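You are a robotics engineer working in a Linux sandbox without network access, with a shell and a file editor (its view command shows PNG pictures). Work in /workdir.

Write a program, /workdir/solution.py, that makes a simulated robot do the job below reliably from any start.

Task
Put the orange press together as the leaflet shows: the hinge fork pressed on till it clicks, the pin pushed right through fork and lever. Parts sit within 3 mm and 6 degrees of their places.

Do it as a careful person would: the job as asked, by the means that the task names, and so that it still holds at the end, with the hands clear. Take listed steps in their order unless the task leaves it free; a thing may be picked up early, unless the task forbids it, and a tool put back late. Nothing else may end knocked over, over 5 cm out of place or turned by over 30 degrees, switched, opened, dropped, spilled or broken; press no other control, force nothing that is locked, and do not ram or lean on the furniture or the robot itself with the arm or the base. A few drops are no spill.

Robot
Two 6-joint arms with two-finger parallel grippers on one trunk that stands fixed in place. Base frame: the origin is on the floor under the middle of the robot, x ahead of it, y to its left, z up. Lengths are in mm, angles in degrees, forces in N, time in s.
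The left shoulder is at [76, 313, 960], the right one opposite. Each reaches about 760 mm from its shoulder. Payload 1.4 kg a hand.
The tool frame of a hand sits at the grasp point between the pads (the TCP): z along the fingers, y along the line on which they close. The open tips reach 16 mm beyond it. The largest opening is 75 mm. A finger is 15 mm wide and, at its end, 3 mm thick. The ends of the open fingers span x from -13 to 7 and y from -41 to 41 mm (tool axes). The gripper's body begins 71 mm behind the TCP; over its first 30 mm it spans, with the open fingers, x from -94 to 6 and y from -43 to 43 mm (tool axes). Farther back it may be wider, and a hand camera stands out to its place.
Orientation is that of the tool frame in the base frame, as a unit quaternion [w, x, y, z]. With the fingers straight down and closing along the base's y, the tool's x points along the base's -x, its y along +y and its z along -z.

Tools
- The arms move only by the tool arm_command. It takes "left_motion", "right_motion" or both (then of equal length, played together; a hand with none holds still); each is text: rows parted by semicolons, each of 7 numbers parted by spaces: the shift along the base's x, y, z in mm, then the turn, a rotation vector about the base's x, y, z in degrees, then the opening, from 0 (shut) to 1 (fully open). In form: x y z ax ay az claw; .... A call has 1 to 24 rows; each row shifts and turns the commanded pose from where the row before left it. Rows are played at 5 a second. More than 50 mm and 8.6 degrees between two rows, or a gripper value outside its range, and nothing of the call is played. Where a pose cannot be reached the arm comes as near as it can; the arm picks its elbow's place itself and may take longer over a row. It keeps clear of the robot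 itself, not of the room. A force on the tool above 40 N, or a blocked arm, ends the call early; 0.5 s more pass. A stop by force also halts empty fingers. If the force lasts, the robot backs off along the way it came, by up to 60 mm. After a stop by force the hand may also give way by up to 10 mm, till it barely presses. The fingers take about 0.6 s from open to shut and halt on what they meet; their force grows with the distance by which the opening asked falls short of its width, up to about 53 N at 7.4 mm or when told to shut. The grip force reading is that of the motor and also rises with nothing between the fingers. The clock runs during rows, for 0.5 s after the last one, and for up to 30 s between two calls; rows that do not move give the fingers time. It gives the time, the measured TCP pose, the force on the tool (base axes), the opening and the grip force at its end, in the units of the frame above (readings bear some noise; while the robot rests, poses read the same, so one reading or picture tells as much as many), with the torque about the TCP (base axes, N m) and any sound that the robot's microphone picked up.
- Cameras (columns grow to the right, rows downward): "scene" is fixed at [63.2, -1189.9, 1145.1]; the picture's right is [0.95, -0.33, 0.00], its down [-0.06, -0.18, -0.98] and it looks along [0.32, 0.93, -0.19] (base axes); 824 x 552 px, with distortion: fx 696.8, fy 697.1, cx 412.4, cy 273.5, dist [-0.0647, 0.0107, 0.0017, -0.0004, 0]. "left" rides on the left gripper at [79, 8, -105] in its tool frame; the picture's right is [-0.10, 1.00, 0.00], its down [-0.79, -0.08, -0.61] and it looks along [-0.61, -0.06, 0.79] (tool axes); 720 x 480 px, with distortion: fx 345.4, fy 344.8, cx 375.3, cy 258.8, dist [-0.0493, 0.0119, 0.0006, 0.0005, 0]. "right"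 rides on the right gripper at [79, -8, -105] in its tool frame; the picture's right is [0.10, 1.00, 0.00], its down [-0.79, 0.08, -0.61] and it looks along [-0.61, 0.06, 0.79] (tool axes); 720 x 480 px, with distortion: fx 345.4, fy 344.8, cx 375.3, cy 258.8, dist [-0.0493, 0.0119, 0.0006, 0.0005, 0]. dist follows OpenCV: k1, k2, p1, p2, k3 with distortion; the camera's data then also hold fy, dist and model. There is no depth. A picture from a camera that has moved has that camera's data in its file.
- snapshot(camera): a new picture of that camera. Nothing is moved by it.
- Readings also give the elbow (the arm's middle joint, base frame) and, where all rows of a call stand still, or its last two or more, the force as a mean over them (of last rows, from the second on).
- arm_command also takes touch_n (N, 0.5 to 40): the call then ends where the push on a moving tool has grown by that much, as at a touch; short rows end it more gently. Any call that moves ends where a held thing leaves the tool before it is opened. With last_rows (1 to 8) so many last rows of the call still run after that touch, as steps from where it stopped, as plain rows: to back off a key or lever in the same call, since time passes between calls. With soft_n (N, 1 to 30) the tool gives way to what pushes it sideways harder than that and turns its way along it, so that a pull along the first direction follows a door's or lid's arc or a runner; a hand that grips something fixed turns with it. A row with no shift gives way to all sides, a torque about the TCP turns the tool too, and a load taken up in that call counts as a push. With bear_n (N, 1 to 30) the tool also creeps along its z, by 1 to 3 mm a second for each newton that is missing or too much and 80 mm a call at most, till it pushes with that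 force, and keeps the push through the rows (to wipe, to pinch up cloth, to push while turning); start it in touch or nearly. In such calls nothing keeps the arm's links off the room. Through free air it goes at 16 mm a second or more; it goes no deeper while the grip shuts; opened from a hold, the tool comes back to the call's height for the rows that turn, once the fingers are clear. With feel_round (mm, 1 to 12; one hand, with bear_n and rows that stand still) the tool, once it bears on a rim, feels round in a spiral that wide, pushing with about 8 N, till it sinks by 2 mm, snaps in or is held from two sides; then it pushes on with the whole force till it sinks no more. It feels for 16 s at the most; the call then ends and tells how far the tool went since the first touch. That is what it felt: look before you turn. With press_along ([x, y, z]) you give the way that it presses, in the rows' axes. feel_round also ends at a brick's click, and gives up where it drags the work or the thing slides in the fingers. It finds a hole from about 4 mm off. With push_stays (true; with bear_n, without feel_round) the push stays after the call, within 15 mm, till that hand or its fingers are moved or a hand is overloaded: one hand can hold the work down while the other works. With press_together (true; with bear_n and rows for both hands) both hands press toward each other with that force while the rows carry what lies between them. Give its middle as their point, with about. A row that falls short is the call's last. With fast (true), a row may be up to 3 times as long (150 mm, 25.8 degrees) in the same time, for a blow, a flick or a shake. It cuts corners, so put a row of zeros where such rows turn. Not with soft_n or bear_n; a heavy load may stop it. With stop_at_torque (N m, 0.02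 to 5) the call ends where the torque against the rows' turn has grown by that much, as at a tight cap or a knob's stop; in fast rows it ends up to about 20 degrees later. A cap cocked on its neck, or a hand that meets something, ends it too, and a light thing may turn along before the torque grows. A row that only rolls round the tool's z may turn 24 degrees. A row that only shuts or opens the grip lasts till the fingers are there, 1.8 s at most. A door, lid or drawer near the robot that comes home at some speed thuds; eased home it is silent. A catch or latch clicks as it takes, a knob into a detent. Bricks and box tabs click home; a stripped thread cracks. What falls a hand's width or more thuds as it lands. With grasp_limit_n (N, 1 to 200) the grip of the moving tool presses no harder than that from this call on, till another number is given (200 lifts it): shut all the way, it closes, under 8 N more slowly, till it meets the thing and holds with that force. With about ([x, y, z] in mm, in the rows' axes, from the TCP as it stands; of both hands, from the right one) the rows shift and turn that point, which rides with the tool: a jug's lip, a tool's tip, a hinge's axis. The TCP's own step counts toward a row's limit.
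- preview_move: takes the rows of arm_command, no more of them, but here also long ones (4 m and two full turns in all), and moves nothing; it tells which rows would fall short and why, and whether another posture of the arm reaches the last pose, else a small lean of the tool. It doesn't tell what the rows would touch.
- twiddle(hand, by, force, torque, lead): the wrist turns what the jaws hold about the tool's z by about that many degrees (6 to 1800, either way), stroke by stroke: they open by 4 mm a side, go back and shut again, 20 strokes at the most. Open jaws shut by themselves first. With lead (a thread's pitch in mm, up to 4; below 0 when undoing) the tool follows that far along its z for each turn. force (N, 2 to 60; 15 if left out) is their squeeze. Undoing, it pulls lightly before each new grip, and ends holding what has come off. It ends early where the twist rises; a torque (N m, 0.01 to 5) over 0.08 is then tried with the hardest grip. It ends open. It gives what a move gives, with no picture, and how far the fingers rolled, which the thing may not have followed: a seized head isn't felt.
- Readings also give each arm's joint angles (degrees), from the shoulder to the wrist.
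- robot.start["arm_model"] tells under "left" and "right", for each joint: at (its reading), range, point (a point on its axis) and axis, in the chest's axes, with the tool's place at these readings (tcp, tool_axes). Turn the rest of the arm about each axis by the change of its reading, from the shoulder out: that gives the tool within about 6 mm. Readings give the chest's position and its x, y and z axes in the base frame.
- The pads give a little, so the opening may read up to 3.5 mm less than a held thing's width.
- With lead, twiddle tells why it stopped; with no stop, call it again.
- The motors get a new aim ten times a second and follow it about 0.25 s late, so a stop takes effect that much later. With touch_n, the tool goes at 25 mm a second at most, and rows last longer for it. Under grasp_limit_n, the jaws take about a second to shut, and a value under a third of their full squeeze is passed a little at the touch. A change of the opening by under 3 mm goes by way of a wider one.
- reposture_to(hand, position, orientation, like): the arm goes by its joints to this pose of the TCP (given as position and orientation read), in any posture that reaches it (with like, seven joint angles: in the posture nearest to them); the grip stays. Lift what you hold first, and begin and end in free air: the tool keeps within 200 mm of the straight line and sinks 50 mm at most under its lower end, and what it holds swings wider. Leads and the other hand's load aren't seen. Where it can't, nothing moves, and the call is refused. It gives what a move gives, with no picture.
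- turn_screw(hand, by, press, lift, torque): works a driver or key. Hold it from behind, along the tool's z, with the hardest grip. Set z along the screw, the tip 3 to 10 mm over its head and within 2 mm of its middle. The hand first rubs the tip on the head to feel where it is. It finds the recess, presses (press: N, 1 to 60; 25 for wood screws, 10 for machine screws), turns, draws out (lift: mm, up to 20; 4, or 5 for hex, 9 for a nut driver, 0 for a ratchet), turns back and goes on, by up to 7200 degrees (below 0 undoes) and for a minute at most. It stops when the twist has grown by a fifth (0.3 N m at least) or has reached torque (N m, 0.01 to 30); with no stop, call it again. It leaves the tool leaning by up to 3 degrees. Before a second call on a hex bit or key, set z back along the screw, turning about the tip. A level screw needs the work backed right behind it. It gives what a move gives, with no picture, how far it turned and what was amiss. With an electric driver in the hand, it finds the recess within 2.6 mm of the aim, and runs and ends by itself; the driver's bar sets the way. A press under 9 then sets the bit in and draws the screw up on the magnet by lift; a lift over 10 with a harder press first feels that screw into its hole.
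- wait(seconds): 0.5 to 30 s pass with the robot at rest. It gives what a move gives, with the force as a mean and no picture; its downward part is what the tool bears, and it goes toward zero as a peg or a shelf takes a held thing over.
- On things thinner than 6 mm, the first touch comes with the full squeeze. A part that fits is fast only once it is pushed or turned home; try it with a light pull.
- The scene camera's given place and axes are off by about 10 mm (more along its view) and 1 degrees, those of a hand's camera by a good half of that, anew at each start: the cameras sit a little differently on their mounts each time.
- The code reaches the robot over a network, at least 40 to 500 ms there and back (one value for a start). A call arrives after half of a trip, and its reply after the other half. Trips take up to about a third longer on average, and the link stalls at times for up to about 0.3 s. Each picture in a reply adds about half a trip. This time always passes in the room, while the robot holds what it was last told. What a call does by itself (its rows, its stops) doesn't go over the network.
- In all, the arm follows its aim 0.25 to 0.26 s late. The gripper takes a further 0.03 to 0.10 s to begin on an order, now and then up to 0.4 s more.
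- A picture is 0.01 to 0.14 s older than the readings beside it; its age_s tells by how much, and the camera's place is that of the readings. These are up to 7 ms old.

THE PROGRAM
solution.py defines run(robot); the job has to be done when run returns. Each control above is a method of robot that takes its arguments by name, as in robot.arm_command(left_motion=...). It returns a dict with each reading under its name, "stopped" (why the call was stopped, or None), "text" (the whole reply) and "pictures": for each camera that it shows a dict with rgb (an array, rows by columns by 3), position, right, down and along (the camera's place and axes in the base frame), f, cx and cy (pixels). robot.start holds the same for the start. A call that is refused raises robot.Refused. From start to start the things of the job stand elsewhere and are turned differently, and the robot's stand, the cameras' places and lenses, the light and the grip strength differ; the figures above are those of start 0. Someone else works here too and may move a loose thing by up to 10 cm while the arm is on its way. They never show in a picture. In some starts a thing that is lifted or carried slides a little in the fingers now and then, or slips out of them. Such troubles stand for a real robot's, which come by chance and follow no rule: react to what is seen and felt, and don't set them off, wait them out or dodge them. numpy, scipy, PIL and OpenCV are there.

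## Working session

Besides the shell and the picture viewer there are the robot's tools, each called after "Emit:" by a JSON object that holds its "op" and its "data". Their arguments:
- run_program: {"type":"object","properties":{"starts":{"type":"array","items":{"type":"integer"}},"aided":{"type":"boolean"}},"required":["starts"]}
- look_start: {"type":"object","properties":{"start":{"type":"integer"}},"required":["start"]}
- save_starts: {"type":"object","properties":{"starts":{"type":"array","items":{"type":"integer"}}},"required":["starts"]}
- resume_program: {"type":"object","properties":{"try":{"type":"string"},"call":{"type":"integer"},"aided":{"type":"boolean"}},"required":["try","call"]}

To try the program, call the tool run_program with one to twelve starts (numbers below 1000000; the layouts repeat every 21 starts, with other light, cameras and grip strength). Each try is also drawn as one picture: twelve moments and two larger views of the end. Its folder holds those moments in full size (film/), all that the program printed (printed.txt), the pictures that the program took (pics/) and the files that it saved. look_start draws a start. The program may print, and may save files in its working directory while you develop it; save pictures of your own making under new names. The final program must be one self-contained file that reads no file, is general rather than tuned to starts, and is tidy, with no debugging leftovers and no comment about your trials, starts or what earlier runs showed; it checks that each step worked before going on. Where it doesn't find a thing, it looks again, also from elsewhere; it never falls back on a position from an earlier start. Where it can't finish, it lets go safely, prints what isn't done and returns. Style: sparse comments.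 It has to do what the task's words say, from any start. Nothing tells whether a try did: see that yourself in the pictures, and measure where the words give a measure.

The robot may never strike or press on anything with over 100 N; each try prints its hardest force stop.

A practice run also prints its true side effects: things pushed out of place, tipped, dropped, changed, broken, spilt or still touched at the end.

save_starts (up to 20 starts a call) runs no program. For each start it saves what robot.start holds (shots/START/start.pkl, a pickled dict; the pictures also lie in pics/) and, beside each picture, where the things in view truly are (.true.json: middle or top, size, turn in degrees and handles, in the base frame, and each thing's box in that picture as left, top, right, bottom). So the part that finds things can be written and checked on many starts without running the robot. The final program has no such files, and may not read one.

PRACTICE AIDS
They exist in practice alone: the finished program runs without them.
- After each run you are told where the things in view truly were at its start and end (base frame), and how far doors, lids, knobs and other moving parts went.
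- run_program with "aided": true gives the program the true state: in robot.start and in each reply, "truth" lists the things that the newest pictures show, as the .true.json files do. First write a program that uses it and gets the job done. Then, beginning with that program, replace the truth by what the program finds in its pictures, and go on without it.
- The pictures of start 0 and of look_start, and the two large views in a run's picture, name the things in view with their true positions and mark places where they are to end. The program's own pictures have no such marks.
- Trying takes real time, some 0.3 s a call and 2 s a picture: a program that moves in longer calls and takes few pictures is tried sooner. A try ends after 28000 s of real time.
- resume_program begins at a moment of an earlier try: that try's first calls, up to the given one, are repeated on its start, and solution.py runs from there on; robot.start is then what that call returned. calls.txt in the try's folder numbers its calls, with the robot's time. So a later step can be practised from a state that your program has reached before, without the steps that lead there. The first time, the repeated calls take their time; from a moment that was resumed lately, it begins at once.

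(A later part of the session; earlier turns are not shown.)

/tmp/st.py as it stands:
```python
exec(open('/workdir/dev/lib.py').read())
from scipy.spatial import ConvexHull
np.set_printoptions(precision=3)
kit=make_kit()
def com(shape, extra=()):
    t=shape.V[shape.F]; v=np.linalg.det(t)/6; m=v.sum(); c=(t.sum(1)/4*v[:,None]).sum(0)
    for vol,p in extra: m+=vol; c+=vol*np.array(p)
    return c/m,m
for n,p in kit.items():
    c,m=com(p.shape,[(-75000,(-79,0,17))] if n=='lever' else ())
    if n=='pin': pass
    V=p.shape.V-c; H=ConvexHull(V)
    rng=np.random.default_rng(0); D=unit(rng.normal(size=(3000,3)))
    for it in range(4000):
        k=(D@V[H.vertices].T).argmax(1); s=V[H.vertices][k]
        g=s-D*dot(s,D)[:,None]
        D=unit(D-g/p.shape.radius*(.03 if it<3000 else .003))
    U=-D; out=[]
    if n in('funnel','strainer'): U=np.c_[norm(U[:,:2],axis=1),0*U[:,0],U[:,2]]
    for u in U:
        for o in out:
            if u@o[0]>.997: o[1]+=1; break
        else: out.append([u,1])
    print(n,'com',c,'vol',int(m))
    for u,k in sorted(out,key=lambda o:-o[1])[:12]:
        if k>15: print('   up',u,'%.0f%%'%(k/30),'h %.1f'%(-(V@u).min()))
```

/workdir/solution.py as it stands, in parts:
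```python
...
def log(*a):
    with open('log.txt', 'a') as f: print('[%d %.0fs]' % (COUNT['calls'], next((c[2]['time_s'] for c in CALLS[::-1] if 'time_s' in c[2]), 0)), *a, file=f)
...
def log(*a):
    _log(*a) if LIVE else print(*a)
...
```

```bash
cd /workdir/dev; cat src/h_room*; cat ed.py; cat res.py; cat build.py
```

```text
# ---------------------------------------------------------------- the room

# Hand poses high over the bench: x, distance to the arm's side, heading, lean.
LOOKOUTS = ((340, 170, -25, 20), (350, 60, -40, 25), (340, 200, -10, 10), (330, 220, 10, 25), (330, 50, -60, 10))


class Stuck(Exception):
    pass


class Room:
    """What is known of the bench, and how the arms move over it."""

    def __init__(self, robot):
        self.arms, self.kit = [Arm(robot, side) for side in ('left', 'right')], make_kit()
        self.base, self.leaflet, self.parts = None, None, {}
        self.floor, self.clutter, self.margin = TABLE + 150, np.array([[2000., 0, 0]]), np.zeros(GRID.shape[:2])
        self.rng = np.random.default_rng(0)

    def other(self, arm):
        return self.arms[arm is self.arms[0]]

    def bodies(self, *but):
        return [b for b in (self.base, self.leaflet, *self.parts.values()) if b is not None and b not in but]

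    def obstacles(self, *but):
        points = [self.clutter] + [apply(b.T, b.shape.cloud(4 + 6 * (b is self.leaflet))) for b in self.bodies(*but)]
        if self.base is not None and self.leaflet is None:
            points += [apply(self.base.T @ shift(x, 100, 0), leaflet_shape().cloud(15)) for x in (-200, 80)]
        return np.vstack(points)

    def space(self, arm):
        points = np.r_[self.obstacles(arm.load), self.other(arm).skin(self.other(arm).q)]
        if arm.load is None:
            return Space(arm, points, floor=self.floor)
        return Space(arm, points, apply(arm.hold, arm.load.shape.cloud(8)), self.floor)

    def move(self, arm, q, rest=2, shoo=True):
        """Takes the arm to a posture by a clear way, sending the other arm aside if need be. False if there is none."""
        arm.bias = np.eye(4)
        way, other = self.space(arm).path(arm.q, q, max(arm.width, arm.opening)), self.other(arm)
        stopped = 'out of reach'
        if way is not None:
            arm.parked = False
            stopped = arm.play(np.r_[way[1:-1:2], [q]], rest)
            if not stopped and rest and apart(arm.tool, arm.aimed)[0] > 20:
                log('move fell short', arm.side, apart(arm.tool, arm.aimed))  # dev
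                arm.steer(arm.tool)
                return False
        else:  # dev
            log('no way', arm.side, np.degrees(q))  # dev
        if stopped == 'out of reach' and shoo and other.load is None and not other.parked:
            self.park(other, False)
            return self.move(arm, q, rest, False)
        return not stopped

    def park(self, arm, shoo=True):
        if not arm.parked:
            arm.parked = self.move(arm, arm.joints(pose(aim(0, 10), (300, arm.sign * 430, 985)))[0], 0, shoo)

    def look_at(self, arm, target, radius, near, far, merit=lambda q: 0, ignore=(), steep=.7):
        """A view of a place from where it shows freely, or None."""
        q, cameras = viewpoints(arm, target, near, far, seed=self.rng.integers(1 << 30))
        if not len(q):
            return None
        space, others = self.space(arm), self.bodies(*ignore)
        score = merit(q) - .25 * norm(q - arm.q, axis=1) + 1.5 * np.minimum(-cameras[:, 2, 2], steep)
        picks = [k for k in np.argsort(-score)[:60] if space.clearance(q[k:k + 1], arm.width)[0] > 30][:12]
        score[picks] += [3 * clarity(arm.imagine(cameras[k]), target, radius, others, False) for k in picks]
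        for k in sorted(picks, key=lambda k: -score[k])[:3]:
            if self.move(arm, q[k]):
                return arm.look()

    def survey(self):
        views = []
        for arm in self.arms:
            views += self.first_sight(arm)
            for _ in range(10):
                seen = np.array([v.q for v in views if v.arm is arm])
                novelty = lambda q: 1.5 * np.minimum(norm((q[:, None] - seen) * [1, 1, 1, 1, 1, .6], axis=2).min(1), 1.5)
                view = self.look_at(arm, apply(self.base.T, (-50, 0, 50)), 110, 270, 400, novelty, [self.base])
                if view is not None:
                    views.append(view)
                    self.sight_base(view, 50 if len(arm.sightings) < 3 else 24)
                if len(arm.sightings) > 5:
                    break
            for x, y in ((620, 270), (340, 230)):
                views.append(self.look_at(arm, np.array([x, arm.sign * y, TABLE]), 130, 300, 400))
            self.park(arm)
        views = [v for v in views if v is not None]
        for view in views:
            view.T = view.arm.tools(view.q)[0] @ view.arm.mount
        mark('survey', (self, views))  # dev
        self.find_leaflet(views)
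        self.find_parts(views)
        self.map_table(views)
        self.floor = TABLE

    def first_sight(self, arm):
        """Places the camera on the hand, and looks round until it has seen the base."""
        views = []
        for x, y, yaw, tilt in LOOKOUTS:
            if not self.move(arm, arm.joints(pose(aim(arm.sign * yaw, tilt), (x, arm.sign * y, 980)))[0]):
                continue
            views.append(arm.look())
            if len(views) == 1:
                arm.grip(0, 4)
                arm.find_mount(views + [arm.look()])
                arm.grip(75, 4)
            score, body = find(BASE, views[-1:], [], slop=5)
            if score > .6:
                if self.base is None:
                    self.base = Body(BASE.shape, on_table(body.T))
                views[-1].T = self.base.T @ inv(body.T) @ views[-1].T
                self.floor = TABLE + 85
                self.sight_base(views[-1], 8)
                return views
        if self.base is None or not views:
            raise Stuck('the base of the press was not found')
        return views

    def sight_base(self, view, reach):
        """Calibrates the arms by a view in which both the plate and the column can be matched."""
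        outlines, _ = register(view, [self.base], reach, spins=(-3, 0, 3) if reach > 30 else (0,))
        start, plate = view.T, shift(apply(self.base.T, BASE.anchor))
        for orbit in np.radians(level(np.r_[circle(2.5, 4), circle(5, 8), [[0, 0]]], 0)):
            column = outlines[0].P[:, 2] > 60
            if support(outlines, 150) > .68 and column.sum() > 20 and outlines[0].support(column) > .55:
                view.arm.sightings.append(sighting(view, outlines, self.base))
                return calibrate(self.arms, self.base)
            view.T = plate @ pose(rotv(orbit)) @ inv(plate) @ start
            outlines, _ = register(view, [self.base], 8)

    def find_leaflet(self, views):
        """The leaflet stands somewhere behind the base."""
        offsets = np.stack(np.meshgrid(np.arange(-180, 181, 5.), np.arange(-50, 61, 4.), 0), -1).reshape(-1, 3)
        offsets, best = offsets @ self.base.T[:3, :3].T, []
        for yaw in np.arange(-8, 9, 2):
            body = Body(leaflet_shape(), self.base.T @ pose(rot(Z, yaw), (-62, 125, 0)), rims_only=True)
            score = sum(o.rate(o.view.project(apply(body.T, o.P) + offsets[:, None]))
                        for o in (Outline(v, body, [self.base], step=15, most=50, margin=-100) for v in views) if len(o.P))
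            best.append((np.max(score), shifted(body.T, offsets[np.argmax(score)])))
        body.T = max(best, key=lambda b: b[0])[1]
        if joint_fit(body, views, [self.base]) > .4:
            self.leaflet = body

    def find_parts(self, views):
        for name in ('lever', 'ring', 'funnel', 'strainer', 'sleeve', 'fork', 'pin'):
            score, body = find(self.kit[name], views, self.bodies(), rests=self.kit[name].rests[:1])
            log('found', name, '%.2f' % score, body and apply(body.T, body.shape.middle))  # dev
            if score > .5:
                self.parts[name] = body

    def map_table(self, views):
        """Notes how much bare wood there is round each place, and the things that are no part of the job."""
        images = lambda v: (v.wood, np.minimum(v.light, v.masks[ORANGE - 1]))
        (wood, clay), _ = table_layers(views, images, self.bodies(), 0, 5)
        prints = [apply(b.T, b.shape.cloud(8))[:, :2] for b in self.parts.values()]
        under = cKDTree(np.vstack(prints or [[0, 0]])).query(GRID)[0] < 25
        self.margin = cv2.distanceTransform(((wood > .5) | under).astype(np.uint8), cv2.DIST_L2, 3) * CELL
        clay = cv2.morphologyEx(((clay > .6) & ~under).astype(np.uint8), cv2.MORPH_OPEN, np.ones((2, 2))) > 0
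        self.clutter = np.vstack([self.clutter] + [level(GRID[clay], TABLE + z) for z in (12, 30)])
def _p(f): return '/workdir/dev/src/'+f+('' if f.endswith('.py') else '.py')
def sub(f,a,b,n=1):
    s=open(_p(f)).read(); assert s.count(a)==n,(f,a,s.count(a)); open(_p(f),'w').write(s.replace(a,b))
def cut(f,a,b,new):
    """Replaces from a up to (not including) b; b None = the end."""
    s=open(_p(f)).read(); assert s.count(a)==1,(f,a,s.count(a)); i=s.index(a); j=len(s) if b is None else s.index(b,i+1)
    open(_p(f),'w').write(s[:i]+new+s[j:])
"""python res.py RUN:TAG[:k] ... [x.py]: builds a dev solution that resumes at these marks."""
import sys,glob,subprocess
M=[]
for a in sys.argv[1:]:
    if ':' in a:
        r,t,*k=a.split(':'); M.append(sorted(glob.glob('/workdir/runs/%s/marks/*%s*'%(r,t)))[int(k[0]) if k else 0]); print(r,M[-1].split('_c')[-1][:-4])
subprocess.run(['python','/workdir/dev/build.py','RESUME=%r'%M]+[a for a in sys.argv[1:] if a.endswith('.py')])
"""python build.py [final | NAME=VALUE ...]: joins src/*.py into sol.py (library) and ../solution.py."""
import glob, sys, os
os.chdir(os.path.dirname(os.path.abspath(__file__)))
text = ''.join(open(f).read() for f in sorted(glob.glob('src/*.py')))
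open('sol.py', 'w').write(text)
args = sys.argv[1:]
if args == ['final']:
    text = ''.join(l for l in text.splitlines(True) if not l.rstrip().endswith('# dev'))
    open('../solution.py', 'w').write(text)
elif args and args != ['lib']:
    extra = [a for a in args if a.endswith('.py')]
    head = '\n\n' + open('dbg.py').read() + '\n' + open('wrap.py').read() + '\n'
    open('../solution.py', 'w').write(text + head + ''.join(a + '\n' for a in args if '=' in a) + ''.join(open(f).read() for f in extra))
print(len(text.splitlines()), 'lines')
```

```bash
cd /workdir/dev; cat src/f_plan.py; cat wrap.py; cat st.py
```

```text
# ---------------------------------------------------------------- planning

TABLE = 740.
WAYS = (0., .8, 3.)


class Space:
    """How far an arm and its load keep from obstacle points, the table and the robot's stand."""

    def __init__(self, arm, points, load=np.zeros((0, 3)), floor=TABLE):
        self.arm, self.tree, self.load, self.floor = arm, cKDTree(points), load, floor

    def clearance(self, q, width):
        """For each row of joint angles, up to 40 mm."""
        centres, radii = self.arm.spheres(q, width, self.load)
        x, y, z = np.moveaxis(centres, -1, 0)
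        stand = np.hypot(np.maximum(x - 162, 0), np.maximum(z - 855, 0))
        shoulder = np.hypot(np.maximum(np.hypot(x - 60, np.abs(y) - 300) - 65, 0), np.maximum(z - 1010, 0))
        room = np.minimum.reduce([stand, shoulder, z - self.floor + 1])
        for pick, bound in ((radii == 0, 43), (radii > 0, 95)):
            nearest = self.tree.query(centres[:, pick], eps=.1, distance_upper_bound=bound)[0]
            room[:, pick] = np.minimum(room[:, pick], nearest - 2.5)
        return np.minimum((room - radii).min(1), 40)

    def escape(self, q, width, margin):
        """Joint angles along a short straight way from a tight place into free air."""
        T, here = self.arm.tools(q[None])[0], self.clearance(q[None], width)[0]
        best, inward = (here, q[None]), unit((self.arm.point[0] - T[:3, 3]) * [1, 1, 0])
        for way in (Z, Z - T[:3, 2], -T[:3, 2], Z + inward, Z + T[:3, 0], inward, T[:3, 0]) if here < margin else ():
            Q = self.arm.joints(np.array([shifted(T, unit(way) * d) for d in np.arange(0, 130, 9.)]))
            Q = Q[np.minimum.accumulate(self.arm.slack(Q)) > min(1, self.arm.slack(q) - 1)]
            if len(Q):
                room = self.clearance(Q, width)
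                room = np.minimum(room, margin) * (np.minimum.accumulate(room) > min(here - 1.5, 5)) - .05 * np.arange(len(Q))
                best = max(best, (room.max(), Q[:room.argmax() + 1]), key=lambda b: b[0])
        return best[1]

    def path(self, start, end, width, margin=24):
        """Joint angles along a clear way between two postures, or None."""
        def trace(*corners):
            return np.vstack([np.linspace(a, b, int(np.abs(b - a).max() / .04) + 2)[1:] for a, b in zip(corners, corners[1:])])

        def clear(Q):
            return all(self.clearance(Q[k::6], width).min() >= need for k in (2, 5, 0, 3, 1, 4) if k < len(Q))

        if self.arm.slack(end) < -4:
            return None
        need = min(*self.clearance(np.array([start, end]), width), margin) - 2
        if np.abs(end - start).max() < .25 and clear(trace(start, end)):
            return trace(start, end)
        out, back = self.escape(start, width, margin), self.escape(end, width, margin)[::-1]
        start, end = out[-1], back[0]
        need = max(min(*self.clearance(np.array([start, end]), width), margin) - 4, 4)
        rng, n = np.random.default_rng(0), 300
        detour = rng.uniform(0, 1, (n, 1)) * rng.normal([0, -.45, .15, .15, 0, 0], [.15, .3, .35, .35, .15, .1], (n, 6))
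        detour[0] = 0
        vias = start + np.sort(rng.choice([0, .1, .3, .5, .7, .9, 1], (n, 2)))[..., None] * (end - start) + detour[:, None]
        vias = vias[self.arm.slack(vias).min(1) > min(2, *self.arm.slack(np.array([start, end]))) - .1]
        corners = np.concatenate([np.tile(start, (len(vias), 1, 1)), vias, np.tile(end, (len(vias), 1, 1))], 1)
        for k in np.argsort(norm(np.diff(corners, axis=1) * [1.5, 1.5, 1.5, 1, 1, .5], axis=2).sum(1)):
            if self.clearance(vias[k], width).min() > need and clear(trace(*corners[k])):
                return np.vstack([out, out[-1:], trace(*corners[k]), back[:1], back])


def backed(T, way, distance):
    """Tool poses drawn back: upward, and the more against the fingers the greater way is."""
    T = np.array(T)
    T[..., :3, 3] += distance * unit(Z - way * T[..., :3, 2])
    return T


def strain(arm, *poses):
    """A cost for each tool pose that grows toward the arm's limits; its followers in poses count too."""
    slack = np.min([arm.slack(arm.joints(T)) for T in poses], 0)
    return np.where(slack > 3, np.maximum(20 - slack, 0) / 8, np.inf)


def viewpoints(arm, target, near, far, n=700, seed=0):
    """Postures that put the target in the half of the picture above the fingers; with their camera poses."""
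    rng = np.random.default_rng(seed)
    to = np.asarray(target) - arm.point[0]
    heading = np.degrees(np.arctan2(to[1], to[0]))
    angles = np.c_[heading + rng.uniform(-100, 100, n), -rng.uniform(-25, 60, n), rng.uniform(-70, 70, n)]
    R = Rotation.from_euler('ZYZ', angles, degrees=True).as_matrix() @ aim(0)
    ray = R @ arm.mount[:3, :3] @ unit(np.c_[rng.uniform(-.35, .35, n), rng.uniform(-.34, -.26, n), np.ones(n)])[..., None]
    T = np.tile(np.eye(4), (n, 1, 1))
    T[:, :3, :3], T[:, :3, 3] = R, target - rng.uniform(near, far, (n, 1)) * ray[..., 0] - R @ arm.mount[:3, 3]
    q = arm.joints(T)
    good = arm.slack(q) > 6
    return q[good], T[good] @ arm.mount


class Leg:
    """One carry: which arm takes which grasp, and where to. Where it ends in the air, the leg onward takes over."""

    def __init__(self, arm, grasp, origin, way_in, target, way_out, final, onward):
        self.arm, self.grasp, self.final, self.onward = arm, grasp, final, onward
        self.origin, self.way_in, self.target, self.way_out = origin, way_in, target, way_out


def blindness(arm, part, grasp, T, others=(), back=0):
    """A cost for how little the hand's camera sees of a part that lies at T when the hand is at, or over, its grasp."""
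    view = arm.imagine(shifted(T @ grasp.entry, back * Z) @ arm.mount, grasp.open)
    depth = apply(inv(view.T) @ T, Outline(view, Body(part.shape, T), others, step=6, most=100).P)[:, 2]
    return 12 if len(depth) < 12 or depth.min() < 55 else max(45 - len(depth), 0) / 8


class Planner:
    """Finds the cheapest way of a part from its pose now to a goal, with stops on the table or from hand to hand.
    C holds the cost of each arm's grasps (columns) at the stations (rows): the start, the goals, then the stops."""

    def __init__(self, arms, part, now, goals, axis, obstacles, others, handicap):
        self.arms, self.part, self.axis, self.others = arms, part, axis, others
        self.holds = [(arm, grasp) for arm in arms for grasp in part.grasps]
        self.hold_cost = np.concatenate([np.array([g.cost for g in part.grasps]) + handicap(arm) for arm in arms])
        self.spaces = {arm: Space(arm, obstacles) for arm in arms}
        self.stations, self.first_stop, self.takers, self.ways = [now] + goals, 1 + len(goals), {}, {}
        self.C = np.vstack([self.costs([now], [g.entry for g in part.grasps]), self.costs(goals, at_goal=True)])

    def costs(self, poses, frames=None, at_goal=False, flattest=-.25):
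        grasps = self.part.grasps
        T = np.array(poses)[:, None] @ np.array(frames or [g.T for g in grasps])
        tips = np.array([[(x, y * (g.open / 2 + 3), 16, 1) for x in (-5.5, 7.1) for y in (-1, 1)] for g in grasps])
        ground = np.array([[min(apply(P, self.part.shape.V)[:, 2].min(), TABLE)] for P in poses])
        good = (T[..., 2, 2] < flattest) & (dot(T[:, :, None, 2], tips).min(2) > ground - 1.5)
        good &= [g.firm or not at_goal for g in grasps]
        T, rows = T[good], np.full((len(self.arms), *good.shape), np.inf, np.float32)
        more = [shifted(T, -self.axis * (self.part.travel + 10))] if at_goal else []
        for row, arm in zip(rows, self.arms) if len(T) else ():
            row[good] = strain(arm, T, backed(T, .8, 50), *more) + 2 * (1 + T[:, 2, 2]) + np.maximum(T[:, 2, 2] + .6, 0) * 6
        return np.hstack(rows)

    def add_stops(self, poses, flattest=-.25):
        for k in range(0, len(poses), 60):
            some = np.array(poses[k:k + 60])
            distance = norm(some[:, :3, 3] - self.stations[0][:3, 3], axis=1).astype(np.float32)
            self.C = np.vstack([self.C, self.costs(some, flattest=flattest) + distance[:, None] / 400])
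        self.stations += poses

    def add_handovers(self, n=1200):
        """Adds stops in the air between the arms, each with the hold by which the part is taken over there."""
        rng, first, poses = np.random.default_rng(0), len(self.C), []
        firm = [k for k, (_, grasp) in enumerate(self.holds) if grasp.firm and grasp.cost < 1 and grasp.T[2, 2] < -.6]
        for column in rng.choice(firm, n):
            arm, grasp = self.holds[column]
            yaw, tilt, roll, x, y, z = rng.uniform([10, 20, -110, 300, -150, 880], [100, 90, 110, 450, 150, 980])
            T = pose(aim(-arm.sign * yaw, tilt, roll), (x, y, z))
            if strain(arm, T) < .5:
                self.takers[first + len(poses)] = column
                poses.append(T @ inv(grasp.T))
        self.add_stops(poses, .2)
        palms = np.array([apply(grasp.T, [(0, 0, 0), (-44, 0, -110)]) for _, grasp in self.holds])
        sides = np.array([arm.sign for arm, _ in self.holds])
        for station, column in self.takers.items():
            barred = (norm(palms - palms[column], axis=2) < [35, 140]).any(1) | (sides == sides[column])
            barred[column] = False
            self.C[station, barred] = np.inf

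    def check(self, station, column):
        """The best way to come or go at a station, and what its tightness costs."""
        (arm, grasp), part, P = self.holds[column], self.part, self.stations[station]
        T, at_goal = P @ (grasp.T if station else grasp.entry), 0 < station < self.first_stop
        space, own, room, options = self.spaces[arm], Space(arm, apply(P, part.shape.cloud(3))), 40, []
        if station >= self.first_stop and space.tree.query(apply(P, part.shape.cloud(12)))[0].min() < 25:
            self.C[station] = np.inf
            return 0, np.inf
        steps = (5, 14, 25, 40, 55)
        if at_goal:
            q = arm.joints(np.array([shifted(T, -self.axis * d) for d in np.linspace(3, part.travel + 10, 6)]))
            room = space.clearance(q, grasp.width).min()
        elif self.takers.get(station, column) != column:
            taker, hold = self.holds[self.takers[station]]
            coming = taker.joints(np.array([backed(P @ hold.T, WAYS[-1], d) for d in steps[::2]]))
            going = arm.joints(np.array([backed(T, WAYS[-1], d) for d in steps[::2]]))
            room = Space(arm, np.vstack([taker.skin(q, hold.open) for q in coming])).clearance(going, grasp.open).min() - 3
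        for way in WAYS[-1:] if station in self.takers else WAYS:
            q = arm.joints(np.array([backed(T, way, d) for d in steps]))
            if arm.slack(q).min() > 2:
                width = grasp.width + 10 if station else grasp.open
                least = min(room, space.clearance(q, width).min(), own.clearance(q, grasp.open).min() + 2)
                options.append((max(8 - least, 0) / 3 + way / 10 if least > 1.5 else np.inf, way))
        cost, way = min(options, default=(np.inf, 0))
        if cost < np.inf and not at_goal:
            cost += sum(blindness(arm, part, grasp, P, self.others, back) * k for back, k in ((0, 1), (55, .4)))
        return way, cost

    def cheapest(self):
        """The cells of C where the carries of the cheapest route begin and end, and its cost."""
        C, first, hold_cost = self.C, self.first_stop, self.hold_cost.astype(np.float32)
        onward, tables = C[1:first].min(0) + hold_cost, [(C[1:first].argmin(0) + 1, None)]
        totals, (air, taken) = [C[0] + onward], np.array([*self.takers.items()], int).reshape(-1, 2).T
        for _ in range(2 if len(C) > first else 0):
            leave = C[first:] + onward
            leave[air - first] = np.inf
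            leave[air - first, taken] = C[air, taken] + onward[taken]
            through = C[first:] + leave.min(1)[:, None]
            onward = through.min(0) + hold_cost + 5
            tables.append((through.argmin(0) + first, leave.argmin(1)))
            totals.append(C[0] + onward)
        hops, column = np.unravel_index(np.argmin(totals), np.shape(totals))
        route, station = [], 0
        for target, next_column in tables[hops::-1]:
            route += [(station, column), (target[column], column)]
            station = target[column]
            column = column if next_column is None else next_column[station - first]
        return route, np.min(totals)

    def leg(self, route):
        (origin, column), (target, _) = route[:2]
        return Leg(*self.holds[column], self.stations[origin], self.ways[route[0]], self.stations[target], self.ways[route[1]],
                   target < self.first_stop, self.leg(route[2:]) if target in self.takers else None)

    def first_leg(self, spots):
        """spots yields lists of poses on the table, which are drawn on while there is no good way without them."""
        bearable = 7
        for _ in range(1500):
            route, cost = self.cheapest()
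            more = next(spots, None) if cost > bearable and self.C[0].min() < np.inf else None
            fresh = [cell for cell in route if cell not in self.ways]
            if more is not None:
                self.add_stops(more)
                bearable = 40
            elif cost > bearable == 40 and self.C[0].min() < np.inf and not self.takers:
                self.add_handovers()
            elif cost == np.inf:
                return None
            elif not fresh:
                Leg.cost, Leg.hops = cost, len(route) // 2  # dev
                return self.leg(route)
            else:
                for cell in fresh:
                    self.ways[cell], extra = self.check(*cell)
                    self.C[cell] += extra
                for cell in self.ways:
                    self.C[cell] -= .02
import os, functools
STOP_AFTER = None
RESUME = None
PIC_DIR = None
COUNT = {'calls': 0, 'pics': 0, 'marks': 0}
def _view_state(v):
    d = {k: x for k, x in v.__dict__.items() if k not in ('rgb', 'image', 'classes', 'masks', 'ridges', 'light', 'wood')}
    d['picture'] = {**d['picture'], 'rgb': np.zeros((v.size[1], v.size[0], 0), np.uint8)}
    return d
def _view_getattr(v, k):
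    if k != 'rgb': raise AttributeError(k)
    d, n = v.__dict__['source']
    d = d or PIC_DIR
    files = sorted((f for f in glob.glob(d + '/pics/*.png') if not os.path.basename(f).startswith('000')), key=lambda f: int(os.path.basename(f).split('_')[0]))
    v.rgb = cv2.imread(files[n])[..., ::-1].copy()
    return v.rgb
View.__getstate__ = _view_state
View.__getattr__ = _view_getattr
_look = Arm.look
def _look2(self):
    v = _look(self); v.source = (None, COUNT['pics']); COUNT['pics'] += 1
    return v
Arm.look = _look2
class Tap:
    def __init__(s, robot): s._r = robot; s.start = robot.start; s.Refused = robot.Refused; s.t = 0
    def __getattr__(s, k):
        if k.startswith('__'): raise AttributeError(k)
        def call(**kw):
            r = getattr(s._r, k)(**kw); COUNT['calls'] += 1
            s.t = r.get('time_s', s.t)
            CALLS.append((k, kw, {a: b for a, b in r.items() if a != 'pictures'}))
            return r
        return call
    def __reduce__(s): return (type(None), ())
CALLS = []
FITS = []
class _P(pickle.Pickler):
    def persistent_id(s, o):
        if isinstance(o, Tap): return 'robot'
        if isinstance(o, type) and o.__module__ == Arm.__module__: return 'class:' + o.__name__
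        if isinstance(o, dict) and 'pictures' in o and o['pictures']: return 'reply'
class _U(pickle.Unpickler):
    robot = None
    def persistent_load(s, k):
        return s.robot if k == 'robot' else {} if k == 'reply' else globals()[k[6:]]
def mark(tag, obj):
    os.makedirs('marks', exist_ok=True)
    with open('marks/%03d_%s_c%d.pkl' % (COUNT['marks'], tag, COUNT['calls']), 'wb') as f: _P(f).dump(obj)
    COUNT['marks'] += 1
def unmark(fn, robot=None):
    global PIC_DIR
    PIC_DIR = os.path.dirname(os.path.dirname(fn))
    u = _U(open(fn, 'rb')); u.robot = robot
    return u.load()
def log(*a):
    with open('log.txt', 'a') as f: print('[%d %.0fs]' % (COUNT['calls'], next((c[2]['time_s'] for c in CALLS[::-1] if 'time_s' in c[2]), 0)), *a, file=f)
def finish():
    pickle.dump(CALLS, open('calls.pkl', 'wb')); pickle.dump(FITS, open('fits.pkl', 'wb'))
DEG = np.array([1, 1, 1, 57.3, 57.3, 57.3])
LIVE = False
np.set_printoptions(precision=1, suppress=True, linewidth=200, legacy='1.25')
def shot(tag, outlines, focus=None):
    if not LIVE: return
    os.makedirs('shots', exist_ok=True)
    names = {id(p.shape): n for n, p in JOB.kit.items()}
    FITS.append((COUNT['calls'], tag, [dict(name=names.get(id(o.body.shape), 'base'), T=o.body.T, rest=o.body.rest, cam=o.view.T, source=o.view.source[1], white=o.view.white,
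        picture={**o.view.picture, 'rgb': None}, support=o.support(), **{k: getattr(o, k) for k in 'edge rim P out inner outer blur'.split()}) for o in outlines]))
    ims = []
    for v in {id(o.view): o.view for o in outlines}.values():
        mine = [o for o in outlines if o.view is v]
        ims.append(draw(v, mine, size=400, pad=20 if focus is None else 45, text='%d %s' % (COUNT['calls'], tag), focus=focus))
    cv2.imwrite('shots/%03d_%s.jpg' % (COUNT['calls'], tag), np.hstack(ims))
_mark, _log = mark, log
def mark(tag, obj):
    if LIVE: _mark(tag, obj)
def log(*a):
    _log(*a) if LIVE else print(*a)
def dev_run(robot):
    global LIVE, JOB
    LIVE = True
    cv2.setNumThreads(1)
    robot = Tap(robot); t = time.process_time()
    if RESUME:
        def off(f):
            j = unmark(f); j = j[0] if isinstance(j, tuple) else j
            return sum(norm(a.read[:3, 3] - robot.start[a.side + '_position']) for a in j.arms) + norm(j.arms[0].drawn_mount[:3, 3] * 0)
        f = min([RESUME] if isinstance(RESUME, str) else RESUME, key=off)
        print('resume', f, off(f))
        job = unmark(f, robot); leg = None
        if isinstance(job, tuple): job, leg, _ = job; part = f.split('hover_')[1].split('_')[0]
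        COUNT['calls'] = int(f.split('_c')[-1][:-4])
        COUNT['pics'] = len(robot.start.get('pictures') or ())
        job.kit = make_kit()
        for n, b in job.parts.items(): b.shape = job.kit[n].shape; b.rest = getattr(b, 'rest', job.kit[n].rests[0])
        job.base.shape = BASE.shape
        job.failures = []
        for a in job.arms: a.__dict__.setdefault('weight', 0); a.__dict__.setdefault('adrift', False)
    else:
        job = Job(robot)
    JOB = job
    try:
        if RESUME and leg is not None:
            job.carry = lambda *a: job.__dict__.pop('carry') and True
            job.fit_on(part, leg) or job.put_back(part, leg)
        job.work()
        print('done')
    except Stuck as e:
        print('STUCK', e)
    finally:
        mark('end', job); finish(); job.leave(); finish(); print('cpu %.0f' % (time.process_time() - t), 'missing', job.missing())
run = dev_run
import sys,glob,re,collections
for d in sorted(sum([glob.glob('/workdir/runs/%s*'%p) for p in sys.argv[1:]],[])):
    try: L=open(d+'/log.txt').read().split('\n')
    except OSError: continue
    c=collections.defaultdict(collections.Counter); name=None
    for l in L:
        w=l.split()
        if len(w)<3: continue
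        if w[2]=='leg': name=w[3]; c[name]['L']+=1
        for k,t in (('poised','p'),('entered','e'),('home','h'),('UNSURE','U'),('DROPPED','D'),('PRESS','M'),('put','B'),('stopped','S')):
            if w[2]==k: c[name][t]+=1
    print(d.split('/')[-1],L[-2].split(']')[0],' | '.join('%s %s'%(n and n[:3],''.join('%s%d'%kv for kv in v.items())) for n,v in c.items()))
```

```bash
cd /workdir/dev; grep -n "def support" -A8 src/d_vision.py; python - <<'E'
import glob,re
import numpy as np
rows=[]
for d in sorted(glob.glob('/workdir/runs/03[4-7]*')):
    try: L=open(d+'/log.txt').read().split('\n')
    except OSError: continue
    name=None;prev=[]
    for l in L:
        w=l.split()
        if len(w)<3: continue
        if w[2]=='leg': name=w[3]
        if w[2]=='measure':
            s=[(float(a),int(b)) for a,b in re.findall(r'(\d\.\d\d)/(\d+)',l)]
            nv=l.count('[')-1
            n=len(s)//nv
            part=[s[k*n+n-1] for k in range(nv)]
            rest=[x for k,x in enumerate(s) if k%n!=n-1]
            pool=lambda t: sum(a*b for a,b in t)/max(sum(b for a,b in t),1)
            if pool(part)<.6 or pool(rest)<.6: print(d[-12:],w[0],name,'after feel' if prev and prev[-1] in('feel','SLID') else '','part %.2f'%pool(part),part,'press %.2f'%pool(rest))
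        prev.append(w[2])
E
```

```text
242:    def support(self, pick=slice(None)):
243-        """The share of the edge points that lie on edges in the picture."""
244-        return np.mean(self.hits()[pick]) if len(self.P) else 0.
245-
246-    def weakest(self):
247-        """The support among the edges of the direction that has least of it."""
248-        n = self.across
249-        return np.linalg.eigvals(np.linalg.solve(n.T @ n + 4 * np.eye(2), n.T * self.hits() @ n)).real.min()
250-
--
348:def support(outlines, least=40):
349-    counts = [len(o.P) for o in outlines]
350-    return np.dot(counts, [o.support() for o in outlines]) / max(sum(counts), least)
351-
352-
353-def credit(outlines):
354-    """The support, or less where it comes from edges of one direction or from a small piece of the body."""
355-    shown = [o for o in outlines if len(o.P)]
356-    if not shown:
/034_start75 [536 pin after feel part 0.38 [(0.86, 36), (0.12, 67)] press 0.86
/034_start75 [539 pin after feel part 0.44 [(0.9, 36), (0.19, 66)] press 0.85
/034_start75 [541 pin  part 0.43 [(0.86, 35), (0.21, 69)] press 0.85
/034_start75 [544 pin after feel part 0.42 [(0.88, 34), (0.2, 71)] press 0.85
/034_start75 [546 pin  part 0.42 [(0.85, 35), (0.2, 70)] press 0.85
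/034_start75 [549 pin after feel part 0.42 [(0.87, 34), (0.21, 71)] press 0.86
/034_start75 [551 pin  part 0.40 [(0.85, 34), (0.19, 71)] press 0.85
/034_start75 [554 pin after feel part 0.40 [(0.86, 35), (0.17, 70)] press 0.86
/034_start75 [556 pin  part 0.41 [(0.87, 35), (0.19, 71)] press 0.85
/034_start75 [559 pin after feel part 0.42 [(0.86, 35), (0.2, 69)] press 0.85
/034_start75 [563 pin  part 0.47 [(0.91, 34), (0.2, 57)] press 0.84
/034_start75 [566 pin after feel part 0.46 [(0.89, 34), (0.21, 58)] press 0.83
/034_start75 [570 pin  part 0.46 [(0.86, 35), (0.22, 59)] press 0.85
/034_start75 [573 pin after feel part 0.49 [(0.87, 35), (0.26, 58)] press 0.85
/034_start75 [576 pin  part 0.46 [(0.87, 35), (0.23, 62)] press 0.85
/034_start75 [579 pin after feel part 0.47 [(0.9, 35), (0.23, 61)] press 0.84
/034_start75 [582 pin  part 0.50 [(0.84, 35), (0.3, 60)] press 0.84
/034_start75 [585 pin after feel part 0.48 [(0.82, 37), (0.27, 62)] press 0.85
/034_start75 [588 pin  part 0.54 [(0.9, 37), (0.31, 59)] press 0.85
/034_start75 [591 pin after feel part 0.53 [(0.9, 37), (0.3, 59)] press 0.85
/034_start75 [594 pin  part 0.46 [(0.86, 36), (0.22, 60)] press 0.84
/034_start75 [597 pin after feel part 0.46 [(0.87, 36), (0.21, 60)] press 0.84
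/034_start75 [600 pin  part 0.49 [(0.88, 36), (0.24, 57)] press 0.84
/034_start75 [603 pin after feel part 0.46 [(0.85, 37), (0.21, 57)] press 0.84
/034_start75 [606 pin  part 0.46 [(0.84, 37), (0.21, 58)] press 0.85
/034_start75 [609 pin after feel part 0.45 [(0.84, 36), (0.21, 58)] press 0.85
/034_start75 [683 pin after feel part 0.52 [(0.88, 34), (0.19, 38)] press 0.83
/034_start75 [686 pin after feel part 0.53 [(0.88, 34), (0.21, 37)] press 0.84
/034_start75 [694 pin  part 0.58 [(0.86, 34), (0.29, 33)] press 0.84
/034_start75 [697 pin after feel part 0.57 [(0.86, 35), (0.25, 32)] press 0.84
/034_start75 [704 pin  part 0.60 [(0.92, 35), (0.24, 32)] press 0.84
/034_start75 [716 pin  part 0.58 [(0.91, 34), (0.26, 35)] press 0.83
/034_start75 [719 pin after feel part 0.60 [(0.91, 36), (0.26, 33)] press 0.84
/034_start75 [745 pin  part 0.58 [(0.75, 39), (0.27, 21)] press 0.83
/034_start75 [836 pin after feel part 0.56 [(0.72, 47), (0.42, 54)] press 0.83
/034_start75 [844 pin  part 0.55 [(0.79, 46), (0.34, 52)] press 0.82
/034_start75 [847 pin after feel part 0.50 [(0.7, 48), (0.32, 51)] press 0.82
/034_start75 [853 pin  part 0.52 [(0.77, 47), (0.26, 45)] press 0.82
/034_start75 [856 pin after feel part 0.57 [(0.87, 47), (0.25, 43)] press 0.82
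/034_start75 [864 pin  part 0.51 [(0.79, 50), (0.25, 52)] press 0.82
/034_start75 [867 pin after feel part 0.53 [(0.79, 51), (0.27, 50)] press 0.82
/034_start75 [874 pin  part 0.46 [(0.73, 46), (0.23, 54)] press 0.83
/034_start75 [877 pin after feel part 0.49 [(0.72, 50), (0.27, 50)] press 0.82
/034_start75 [883 pin  part 0.56 [(0.82, 48), (0.29, 46)] press 0.83
/034_start75 [886 pin after feel part 0.59 [(0.8, 48), (0.34, 41)] press 0.83
/034_start75 [892 pin  part 0.50 [(0.75, 50), (0.27, 54)] press 0.82
/034_start75 [895 pin after feel part 0.54 [(0.77, 51), (0.31, 53)] press 0.82
/034_start75 [900 pin  part 0.54 [(0.78, 51), (0.29, 50)] press 0.82
/034_start75 [903 pin after feel part 0.54 [(0.75, 50), (0.32, 50)] press 0.82
/034_start75 [913 pin  part 0.52 [(0.81, 47), (0.26, 53)] press 0.82
/034_start75 [916 pin after feel part 0.52 [(0.83, 51), (0.24, 56)] press 0.82
/034_start75 [921 pin  part 0.52 [(0.78, 51), (0.26, 51)] press 0.83
/034_start75 [924 pin after feel part 0.52 [(0.81, 51), (0.25, 54)] press 0.82
/034_start75 [930 pin  part 0.51 [(0.77, 51), (0.24, 48)] press 0.83
/034_start75 [933 pin after feel part 0.58 [(0.8, 50), (0.32, 43)] press 0.83
/034_start75 [944 pin  part 0.53 [(0.8, 51), (0.33, 67)] press 0.83
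/034_start75 [947 pin after feel part 0.52 [(0.81, 49), (0.32, 69)] press 0.84
/034_start75 [954 pin  part 0.46 [(0.69, 49), (0.3, 67)] press 0.83
/034_start75 [957 pin after feel part 0.48 [(0.74, 52), (0.29, 71)] press 0.83
/034_start75 [967 pin  part 0.52 [(0.79, 51), (0.33, 70)] press 0.84
/034_start75 [970 pin after feel part 0.52 [(0.72, 52), (0.37, 71)] press 0.84
/034_start75 [977 pin  part 0.48 [(0.68, 52), (0.34, 71)] press 0.84
/034_start75 [980 pin after feel part 0.47 [(0.65, 51), (0.32, 65)] press 0.84
/034_start75 [982 pin  part 0.54 [(0.7, 60), (0.39, 64)] press 0.84
/034_start75 [985 pin after feel part 0.49 [(0.64, 59), (0.35, 64)] press 0.84
/034_start75 [987 pin  part 0.54 [(0.7, 60), (0.38, 62)] press 0.84
/034_start75 [990 pin after feel part 0.50 [(0.77, 50), (0.31, 73)] press 0.84
/034_start75 [995 pin  part 0.46 [(0.74, 52), (0.24, 65)] press 0.84
/034_start75 [998 pin after feel part 0.51 [(0.81, 52), (0.27, 65)] press 0.84
/034_start75 [1011 pin  part 0.48 [(0.78, 49), (0.28, 71)] press 0.83
/034_start75 [1014 pin after feel part 0.52 [(0.83, 52), (0.3, 72)] press 0.83
/034_start75 [1017 pin  part 0.53 [(0.81, 49), (0.35, 75)] press 0.83
/034_start75 [1020 pin after feel part 0.55 [(0.87, 48), (0.34, 74)] press 0.83
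/034_start75 [1026 pin  part 0.52 [(0.81, 49), (0.31, 66)] press 0.83
/034_start75 [1029 pin after feel part 0.55 [(0.84, 52), (0.32, 68)] press 0.83
/034_start75 [1034 pin  part 0.58 [(0.84, 51), (0.38, 66)] press 0.84
/034_start75 [1037 pin after feel part 0.55 [(0.81, 50), (0.37, 69)] press 0.83
/034_start75 [1042 pin  part 0.52 [(0.79, 51), (0.33, 72)] press 0.84
/034_start75 [1045 pin after feel part 0.46 [(0.77, 52), (0.24, 72)] press 0.84
/034_start75 [1051 pin  part 0.53 [(0.84, 51), (0.28, 64)] press 0.84
/034_start75 [1054 pin after feel part 0.51 [(0.82, 51), (0.27, 64)] press 0.84
/034_start75 [1058 pin  part 0.54 [(0.82, 52), (0.31, 64)] press 0.83
/034_start75 [1061 pin after feel part 0.54 [(0.81, 51), (0.31, 62)] press 0.83
/034_start75 [1064 pin  part 0.53 [(0.81, 51), (0.31, 64)] press 0.84
/034_start75 [1067 pin after feel part 0.52 [(0.8, 51), (0.3, 64)] press 0.83
/034_start75 [1070 pin  part 0.51 [(0.73, 50), (0.3, 51)] press 0.84
/034_start75 [1073 pin after feel part 0.52 [(0.75, 50), (0.3, 54)] press 0.83
/034_start75 [1078 pin  part 0.56 [(0.8, 50), (0.32, 51)] press 0.81
/034_start75 [1081 pin after feel part 0.55 [(0.77, 52), (0.35, 57)] press 0.82
/034_start75 [1086 pin  part 0.12 [(0.03, 72), (0.2, 87)] press 0.79
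/034_start75 [1141 pin after feel part 0.60 [(0.7, 66), (0.42, 37)] press 0.85
/034_start75 [1154 pin  part 0.59 [(0.68, 67), (0.42, 34)] press 0.84
037_start101 [87 sleeve  part 0.22 [(0.2, 162), (0.29, 46)] press 0.67
037_start101 [92 sleeve after feel part 0.24 [(0.22, 161), (0.3, 46)] press 0.69
037_start101 [163 sleeve after feel part 0.91 [(0.89, 144), (0.93, 87)] press 0.18
037_start101 [171 sleeve  part 0.92 [(0.91, 144), (0.93, 87)] press 0.16
037_start101 [175 sleeve  part 0.92 [(0.89, 144), (0.99, 65)] press 0.18
037_start101 [184 sleeve  part 0.57 [(0.4, 144), (0.97, 60)] press 0.10
037_start101 [189 sleeve after feel part 0.57 [(0.4, 144), (0.97, 61)] press 0.10
037_start101 [193 sleeve  part 0.56 [(0.39, 143), (0.95, 62)] press 0.13
037_start101 [198 sleeve after feel part 0.56 [(0.39, 142), (0.94, 62)] press 0.13
037_start101 [202 sleeve  part 0.55 [(0.39, 141), (0.93, 61)] press 0.14
037_start101 [207 sleeve after feel part 0.55 [(0.39, 142), (0.92, 60)] press 0.14
037_start101 [212 sleeve  part 0.55 [(0.4, 142), (0.88, 63)] press 0.13
037_start101 [217 sleeve after feel part 0.53 [(0.39, 142), (0.84, 64)] press 0.14
037_start101 [220 sleeve  part 0.53 [(0.4, 142), (0.85, 59)] press 0.14
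037_start101 [225 sleeve after feel part 0.53 [(0.4, 141), (0.83, 61)] press 0.14
037_start101 [230 sleeve  part 0.59 [(0.38, 143), (0.88, 105)] press 0.14
037_start102 [302 lever  part 0.39 [(0.4, 257), (0.38, 271)] press 0.81
037_start103 [141 ring  part 0.32 [(0.33, 472), (0.3, 407)] press 0.90
037_start103 [370 lever after feel part 0.42 [(0.51, 229), (0.29, 174)] press 0.86
037_start103 [375 lever after feel part 0.43 [(0.52, 227), (0.32, 175)] press 0.87
037_start103 [390 lever  part 0.24 [(0.25, 234), (0.22, 123)] press 0.86
037_start103 [395 lever after feel part 0.48 [(0.55, 233), (0.39, 161)] press 0.89
037_start103 [401 lever  part 0.23 [(0.23, 240), (0.23, 125)] press 0.88
037_start103 [406 lever after feel part 0.51 [(0.58, 208), (0.42, 163)] press 0.90
037_start103 [412 lever  part 0.18 [(0.15, 213), (0.23, 137)] press 0.89
037_start103 [417 lever after feel part 0.53 [(0.62, 183), (0.44, 167)] press 0.90
037_start103 [419 lever  part 0.58 [(0.64, 182), (0.5, 157)] press 0.90
/037_start94 [124 ring after feel part 0.56 [(0.78, 326), (0.4, 449)] press 0.89
/037_start94 [428 pin  part 0.59 [(0.72, 88), (0.37, 50)] press 0.77
```

```bash
cd /workdir/runs/037_start103; awk -F'[][ ]' '$2>=335 && $2<=450' log.txt | cut -c1-190
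```

```text
[336 518s] respot lever 0.80 [ 2.9  5.8 -1.3  0.8 -0.5  0.7]
[336 518s] take miss [-10.   21.4 -45.5   0.3  -0.7  -0.4]
[340 522s] respot lever 0.72 [-1.1 -0.5 -2.   0.5  0.3  0. ]
[340 522s] take miss [ 0.8  0.4 -1.6 -0.6 -0.1  0.2]
[341 523s] gripped 22.9 57.9
[343 525s] feel 0.73 [-0.3 -0.3  0.   0.2 -0.2  0.3]
[345 530s] anchor True (0.23651727211801726, 5.310347801440595e-05)
[345 530s] DROPPED lever [559.4  25.2 923. ]
[347 534s] seek lever 0.89 (array([544.5, 103.8, 775.8]), array([ 0., -0.,  1.]))
[347 534s] seat? lever -123.4 [245.8  79.8   0. ] 47.6
[347 534s] swing? -15.5
[347 534s] leg lever left hops 1 cost 7.0 grasp [-140.4   -6.1   59.8] [0.  0.5 0.9] [-0.   0.9 -0.5] 3.0 3.0 None
[350 543s] respot lever 0.77 [-0.1  1.5 -1.   0.1  0.1  0.6]
[350 543s] take miss [ -0.2  17.2 -52.4  -0.1  -0.4   0.4]
[356 548s] respot lever 0.70 [-0.4 -2.1 -0.7  0.2 -0.1  0.4]
[356 548s] take miss [ 2.2 -2.   0.6 -0.2 -0.3 -0.1]
[360 552s] respot lever 0.69 [-0.3 -0.7  0.5  0.  -0.  -0.1]
[360 552s] take miss [ 0.5 -1.2  0.4  0.1  0.3 -0. ]
[361 553s] gripped 23.6 57.7
[363 555s] feel 0.75 [-0.2 -0.5  0.8 -0.1 -0.1  0.4]
[366 562s] feel 0.46 [-0.2  0.6  3.2 -0.5  1.  -0.9]
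[366 562s] feel 0.48 [-7.6 -0.   9.5 -0.1  8.1  0.2]
[366 562s] feel 0.52 [-7.7  0.1  9.7 -0.   7.8  0. ]
[366 562s] feel 0.41 [ -1.    0.5  -6.1  -0.2 -17.2  -0.6]
[366 562s] feel 0.45 [-0.6  0.6  3.7 -0.5  0.8 -0.9]
[366 562s] feel 0.38 [  1.7   0.5   3.   -0.2 -12.8  -0.8]
[366 562s] SLID 0.47 [-2.   0.1 29.  -0.   7.8  0. ]
[370 568s] measure 0.92/190 0.00/0 0.62/31 0.95/141 0.68/36 0.86/11 0.51/229 0.99/64 0.91/12 0.86/75 0.80/84 0.86/9 0.78/137 0.29/174 [ 2. -2. -1.] [ 0.  -3.1 -0.9]
[372 568s] feel 0.43 [-0.   0.1  0.   0.4  0.1 -0. ]
[372 568s] feel 0.43 [-0.1  0.   0.1  0.3  0.1  0. ]
[372 568s] feel 0.36 [  0.9   0.5   4.7   1.2 -10.2  -0.6]
[372 568s] feel 0.37 [-3.6 -0.3  5.6  0.1 -2.7  0.3]
[372 568s] feel 0.36 [-1.7 -0.1  1.2  1.   4.4  0.5]
[372 568s] feel 0.30 [-0.9 -0.   1.7  0.1  5.8  0.1]
[375 572s] measure 0.93/191 0.00/0 0.58/32 0.95/139 0.67/36 0.93/12 0.52/227 0.99/64 0.93/12 0.87/75 0.79/82 0.94/10 0.80/138 0.32/175 [ 0.4 -0.3  0.1] [-0.1 -0.2  0.1]
[375 572s] skid [ 0.  -0.3  0. ] [-1.5 -0.5  0. ]
[390 594s] measure 0.95/191 0.00/0 0.90/35 0.92/140 0.63/37 0.72/13 0.25/234 0.99/64 0.92/12 0.85/77 0.76/94 0.84/13 0.77/137 0.22/123 [-0.1  0.1  0.4] [0.1 0.3 0.1]
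[392 594s] feel 0.31 [-3.1  0.  -3.2 -0.9  0.8 -0.4]
[392 594s] feel 0.47 [-3.7  0.2  0.5  1.9 14.4  0.4]
[392 594s] feel 0.44 [ 1.3  0.4 -2.7  0.7 11.4 -0.4]
[392 594s] feel 0.32 [ 5.2 -0.   3.8 -0.4  5.9 -0.1]
[392 594s] feel 0.38 [-4.2 -0.3  2.1  0.3 16.   0.7]
[392 594s] feel 0.29 [-6.   0.2  7.8  0.6  0.1 -0.3]
[392 594s] SLID 0.42 [16.3 -3.4 33.   1.9 14.4  0.4]
[395 596s] measure 0.94/188 0.00/0 0.91/35 0.96/124 0.82/28 0.72/37 0.55/233 0.99/66 0.89/12 0.86/76 0.79/83 0.87/6 0.82/139 0.39/161 [0.1 0.1 0.2] [-0.1  0.1 -0. ]
[395 596s] poised 0.5 -16.8 [ 10.7 -30.2   0. ] 15.5
[401 604s] measure 0.95/196 0.00/0 0.97/39 0.92/175 0.75/48 0.00/0 0.23/240 0.99/65 0.86/12 0.86/77 0.77/93 0.90/12 0.78/140 0.23/125 [-0.   0.8 -0.1] [0.2 0.1 0. ]
[403 604s] feel 0.28 [ 2.8  0.1  2.8 -0.2  0.8 -0.2]
[403 604s] feel 0.50 [-3.9 -0.1  3.1  1.5 11.5 -0.3]
[403 604s] feel 0.46 [-3.4 -0.2  3.2  0.2 12.9 -0. ]
[403 604s] feel 0.30 [ 2.5  0.3 -0.3 -0.2  5.9 -0.5]
[403 604s] feel 0.28 [ 6.8  0.4  5.9  0.5 -0.6 -0.7]
[403 604s] feel 0.30 [ -8.3   0.1 -14.2   0.7  18.6  -0.3]
[403 604s] SLID 0.45 [17.1 -2.3 25.5  1.5 11.5 -0.3]
[406 607s] measure 0.96/197 0.00/0 0.96/43 0.94/182 0.79/42 0.54/10 0.58/208 0.99/67 0.89/11 0.86/78 0.81/86 0.96/13 0.83/139 0.42/163 [ 0.1 -0.2  0. ] [0.2 0.1 0.2]
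[406 607s] poised 0.5 -9.0 [  7.7 -26.6   0. ] 11.8
[412 614s] measure 0.98/153 0.00/0 0.98/43 0.88/198 0.83/62 0.00/0 0.15/213 0.99/65 0.90/11 0.85/78 0.81/92 0.93/14 0.82/139 0.23/137 [-0.5  0.7  0.3] [-0. -0.  0.]
[414 614s] feel 0.23 [ 2.3  0.1  1.7  0.3 -0.7  0.6]
[414 614s] feel 0.53 [-2.1  0.1  1.   0.2 10.7 -1.1]
[414 614s] feel 0.38 [-4.4 -0.6  2.7  1.4  6.5 -0.7]
[414 614s] feel 0.44 [-1.7 -0.1  1.6 -0.5 12.  -0.7]
[414 614s] feel 0.29 [-12.7   0.2  -6.2   0.7  19.5  -0.8]
[414 614s] feel 0.32 [ 7.5  0.3 10.6 -0.5  1.3  0.2]
[414 614s] SLID 0.48 [20.9  1.5 19.4  0.2 10.7 -1.1]
[417 617s] measure 0.98/153 0.00/0 0.98/44 0.92/195 0.80/55 0.00/0 0.62/183 0.99/65 0.88/11 0.86/78 0.85/93 0.92/12 0.84/141 0.44/167 [-0.2  0.2 -0.2] [-0.   0.1  0.1]
[417 617s] poised 0.4 -2.0 [  7.4 -25.4   0. ] 11.1
[419 617s] measure 0.98/153 0.00/0 0.98/44 0.92/195 0.85/55 0.00/0 0.64/182 0.99/65 0.96/11 0.84/83 0.82/91 0.90/12 0.83/145 0.50/157 [ 0. -0. -0.] [-0.1  0.1  0.1]
[421 617s] feel 0.73 [ 0.1  1.3 -0.   3.8  0.3 -3.6]
[421 617s] SLID 0.73 [-2.5 -1.7 -3.1  3.8  0.3 -3.6]
[423 617s] measure 0.98/154 0.00/0 0.98/44 0.92/196 0.84/54 0.00/0 0.73/181 0.99/64 0.93/11 0.82/86 0.81/94 0.84/12 0.82/147 0.76/157 [-0.1 -0.2  0.1] [-0.   0.3  0.1]
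[423 617s] poised 28.6 -2.6 [  7.3 -23.2   0. ] 15.3
[423 617s] skid [ 0.  -0.2  0. ] [-1.5  0.7  0. ]
[427 624s] measure 0.98/93 0.00/0 0.96/48 0.91/213 0.85/67 0.00/0 0.75/181 0.99/65 0.89/11 0.83/90 0.87/91 0.79/11 0.82/150 0.67/156 [-0.4 -0.2 -0.4] [ 0.1 -0.3  0.2]
[427 624s] poised 0.5 7.0 [1.3 2.4 0. ] 0.5
[431 627s] measure 0.99/95 0.00/0 0.98/48 0.91/208 0.84/65 0.00/0 0.73/180 0.99/64 0.93/11 0.84/77 0.85/91 0.85/12 0.83/142 0.71/128 [0.7 0.7 0.2] [-0.3  0.  -0.1]
[431 627s] poised 0.4 5.2 [ 2.  -2.4  0. ] 0.4
[435 631s] measure 0.98/91 0.00/0 0.95/48 0.93/213 0.84/65 0.00/0 0.73/179 0.99/64 0.97/11 0.84/78 0.84/95 0.86/13 0.81/141 0.67/131 [-0.1  0.1 -0.3] [ 0.1 -0.1  0.1]
[435 631s] poised 0.6 5.7 [ 1.1 -1.5  0. ] 0.1
[438 633s] measure 0.97/90 0.00/0 0.97/48 0.93/214 0.84/67 0.00/0 0.71/182 0.99/64 0.94/11 0.82/90 0.85/95 0.82/13 0.83/152 0.70/131 [-0.1  0.2  0. ] [ 0.   0.4 -0. ]
[438 633s] poised 0.4 6.4 [ 0.9 -1.7  0. ] 0.2
[439 635s] touch -8.4 [1.8 0.5 0. ] [ 0.5 -0.1 -3.5]
[440 638s] rub 0 -33.3 [6.1 3.3 0. ] [-0.7  0.  -0.8]
[442 638s] measure 0.96/217 0.00/0 0.99/48 0.88/147 1.00/1 0.78/22 0.79/162 0.99/66 0.87/12 0.87/77 0.86/83 0.84/2 0.86/111 0.68/129 [0.4 1.2 0.9] [-0.   0.1  0.3]
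[442 638s] entered 0 -32.0 [8.2 0.6 0. ] 3.1 [-0.7  0.  -0.8]
[445 640s] measure 0.95/217 0.00/0 0.88/50 0.90/143 1.00/1 0.81/19 0.73/142 0.99/65 0.87/12 0.86/79 0.82/81 0.00/1 0.83/104 0.74/125 [ 0.7  1.6 -0.5] [0.  0.4 0.2]
[445 640s] home 0 0.0 -0.9 [2.2 0.5 0. ] 0.3 [ 0.2  1.5 -1. ] 
[448 642s] measure 0.96/218 0.00/0 0.85/50 0.90/144 1.00/1 0.83/19 0.72/138 0.99/66 0.89/12 0.85/79 0.82/81 0.40/2 0.84/103 0.71/118 [ 0.1  0.8 -0.2] [-0.   0.1  0.2]
[448 642s] home 1 0.0 -0.9 [2.1 0.4 0. ] 0.2 [-0.1  3.1 -0.6] 
```

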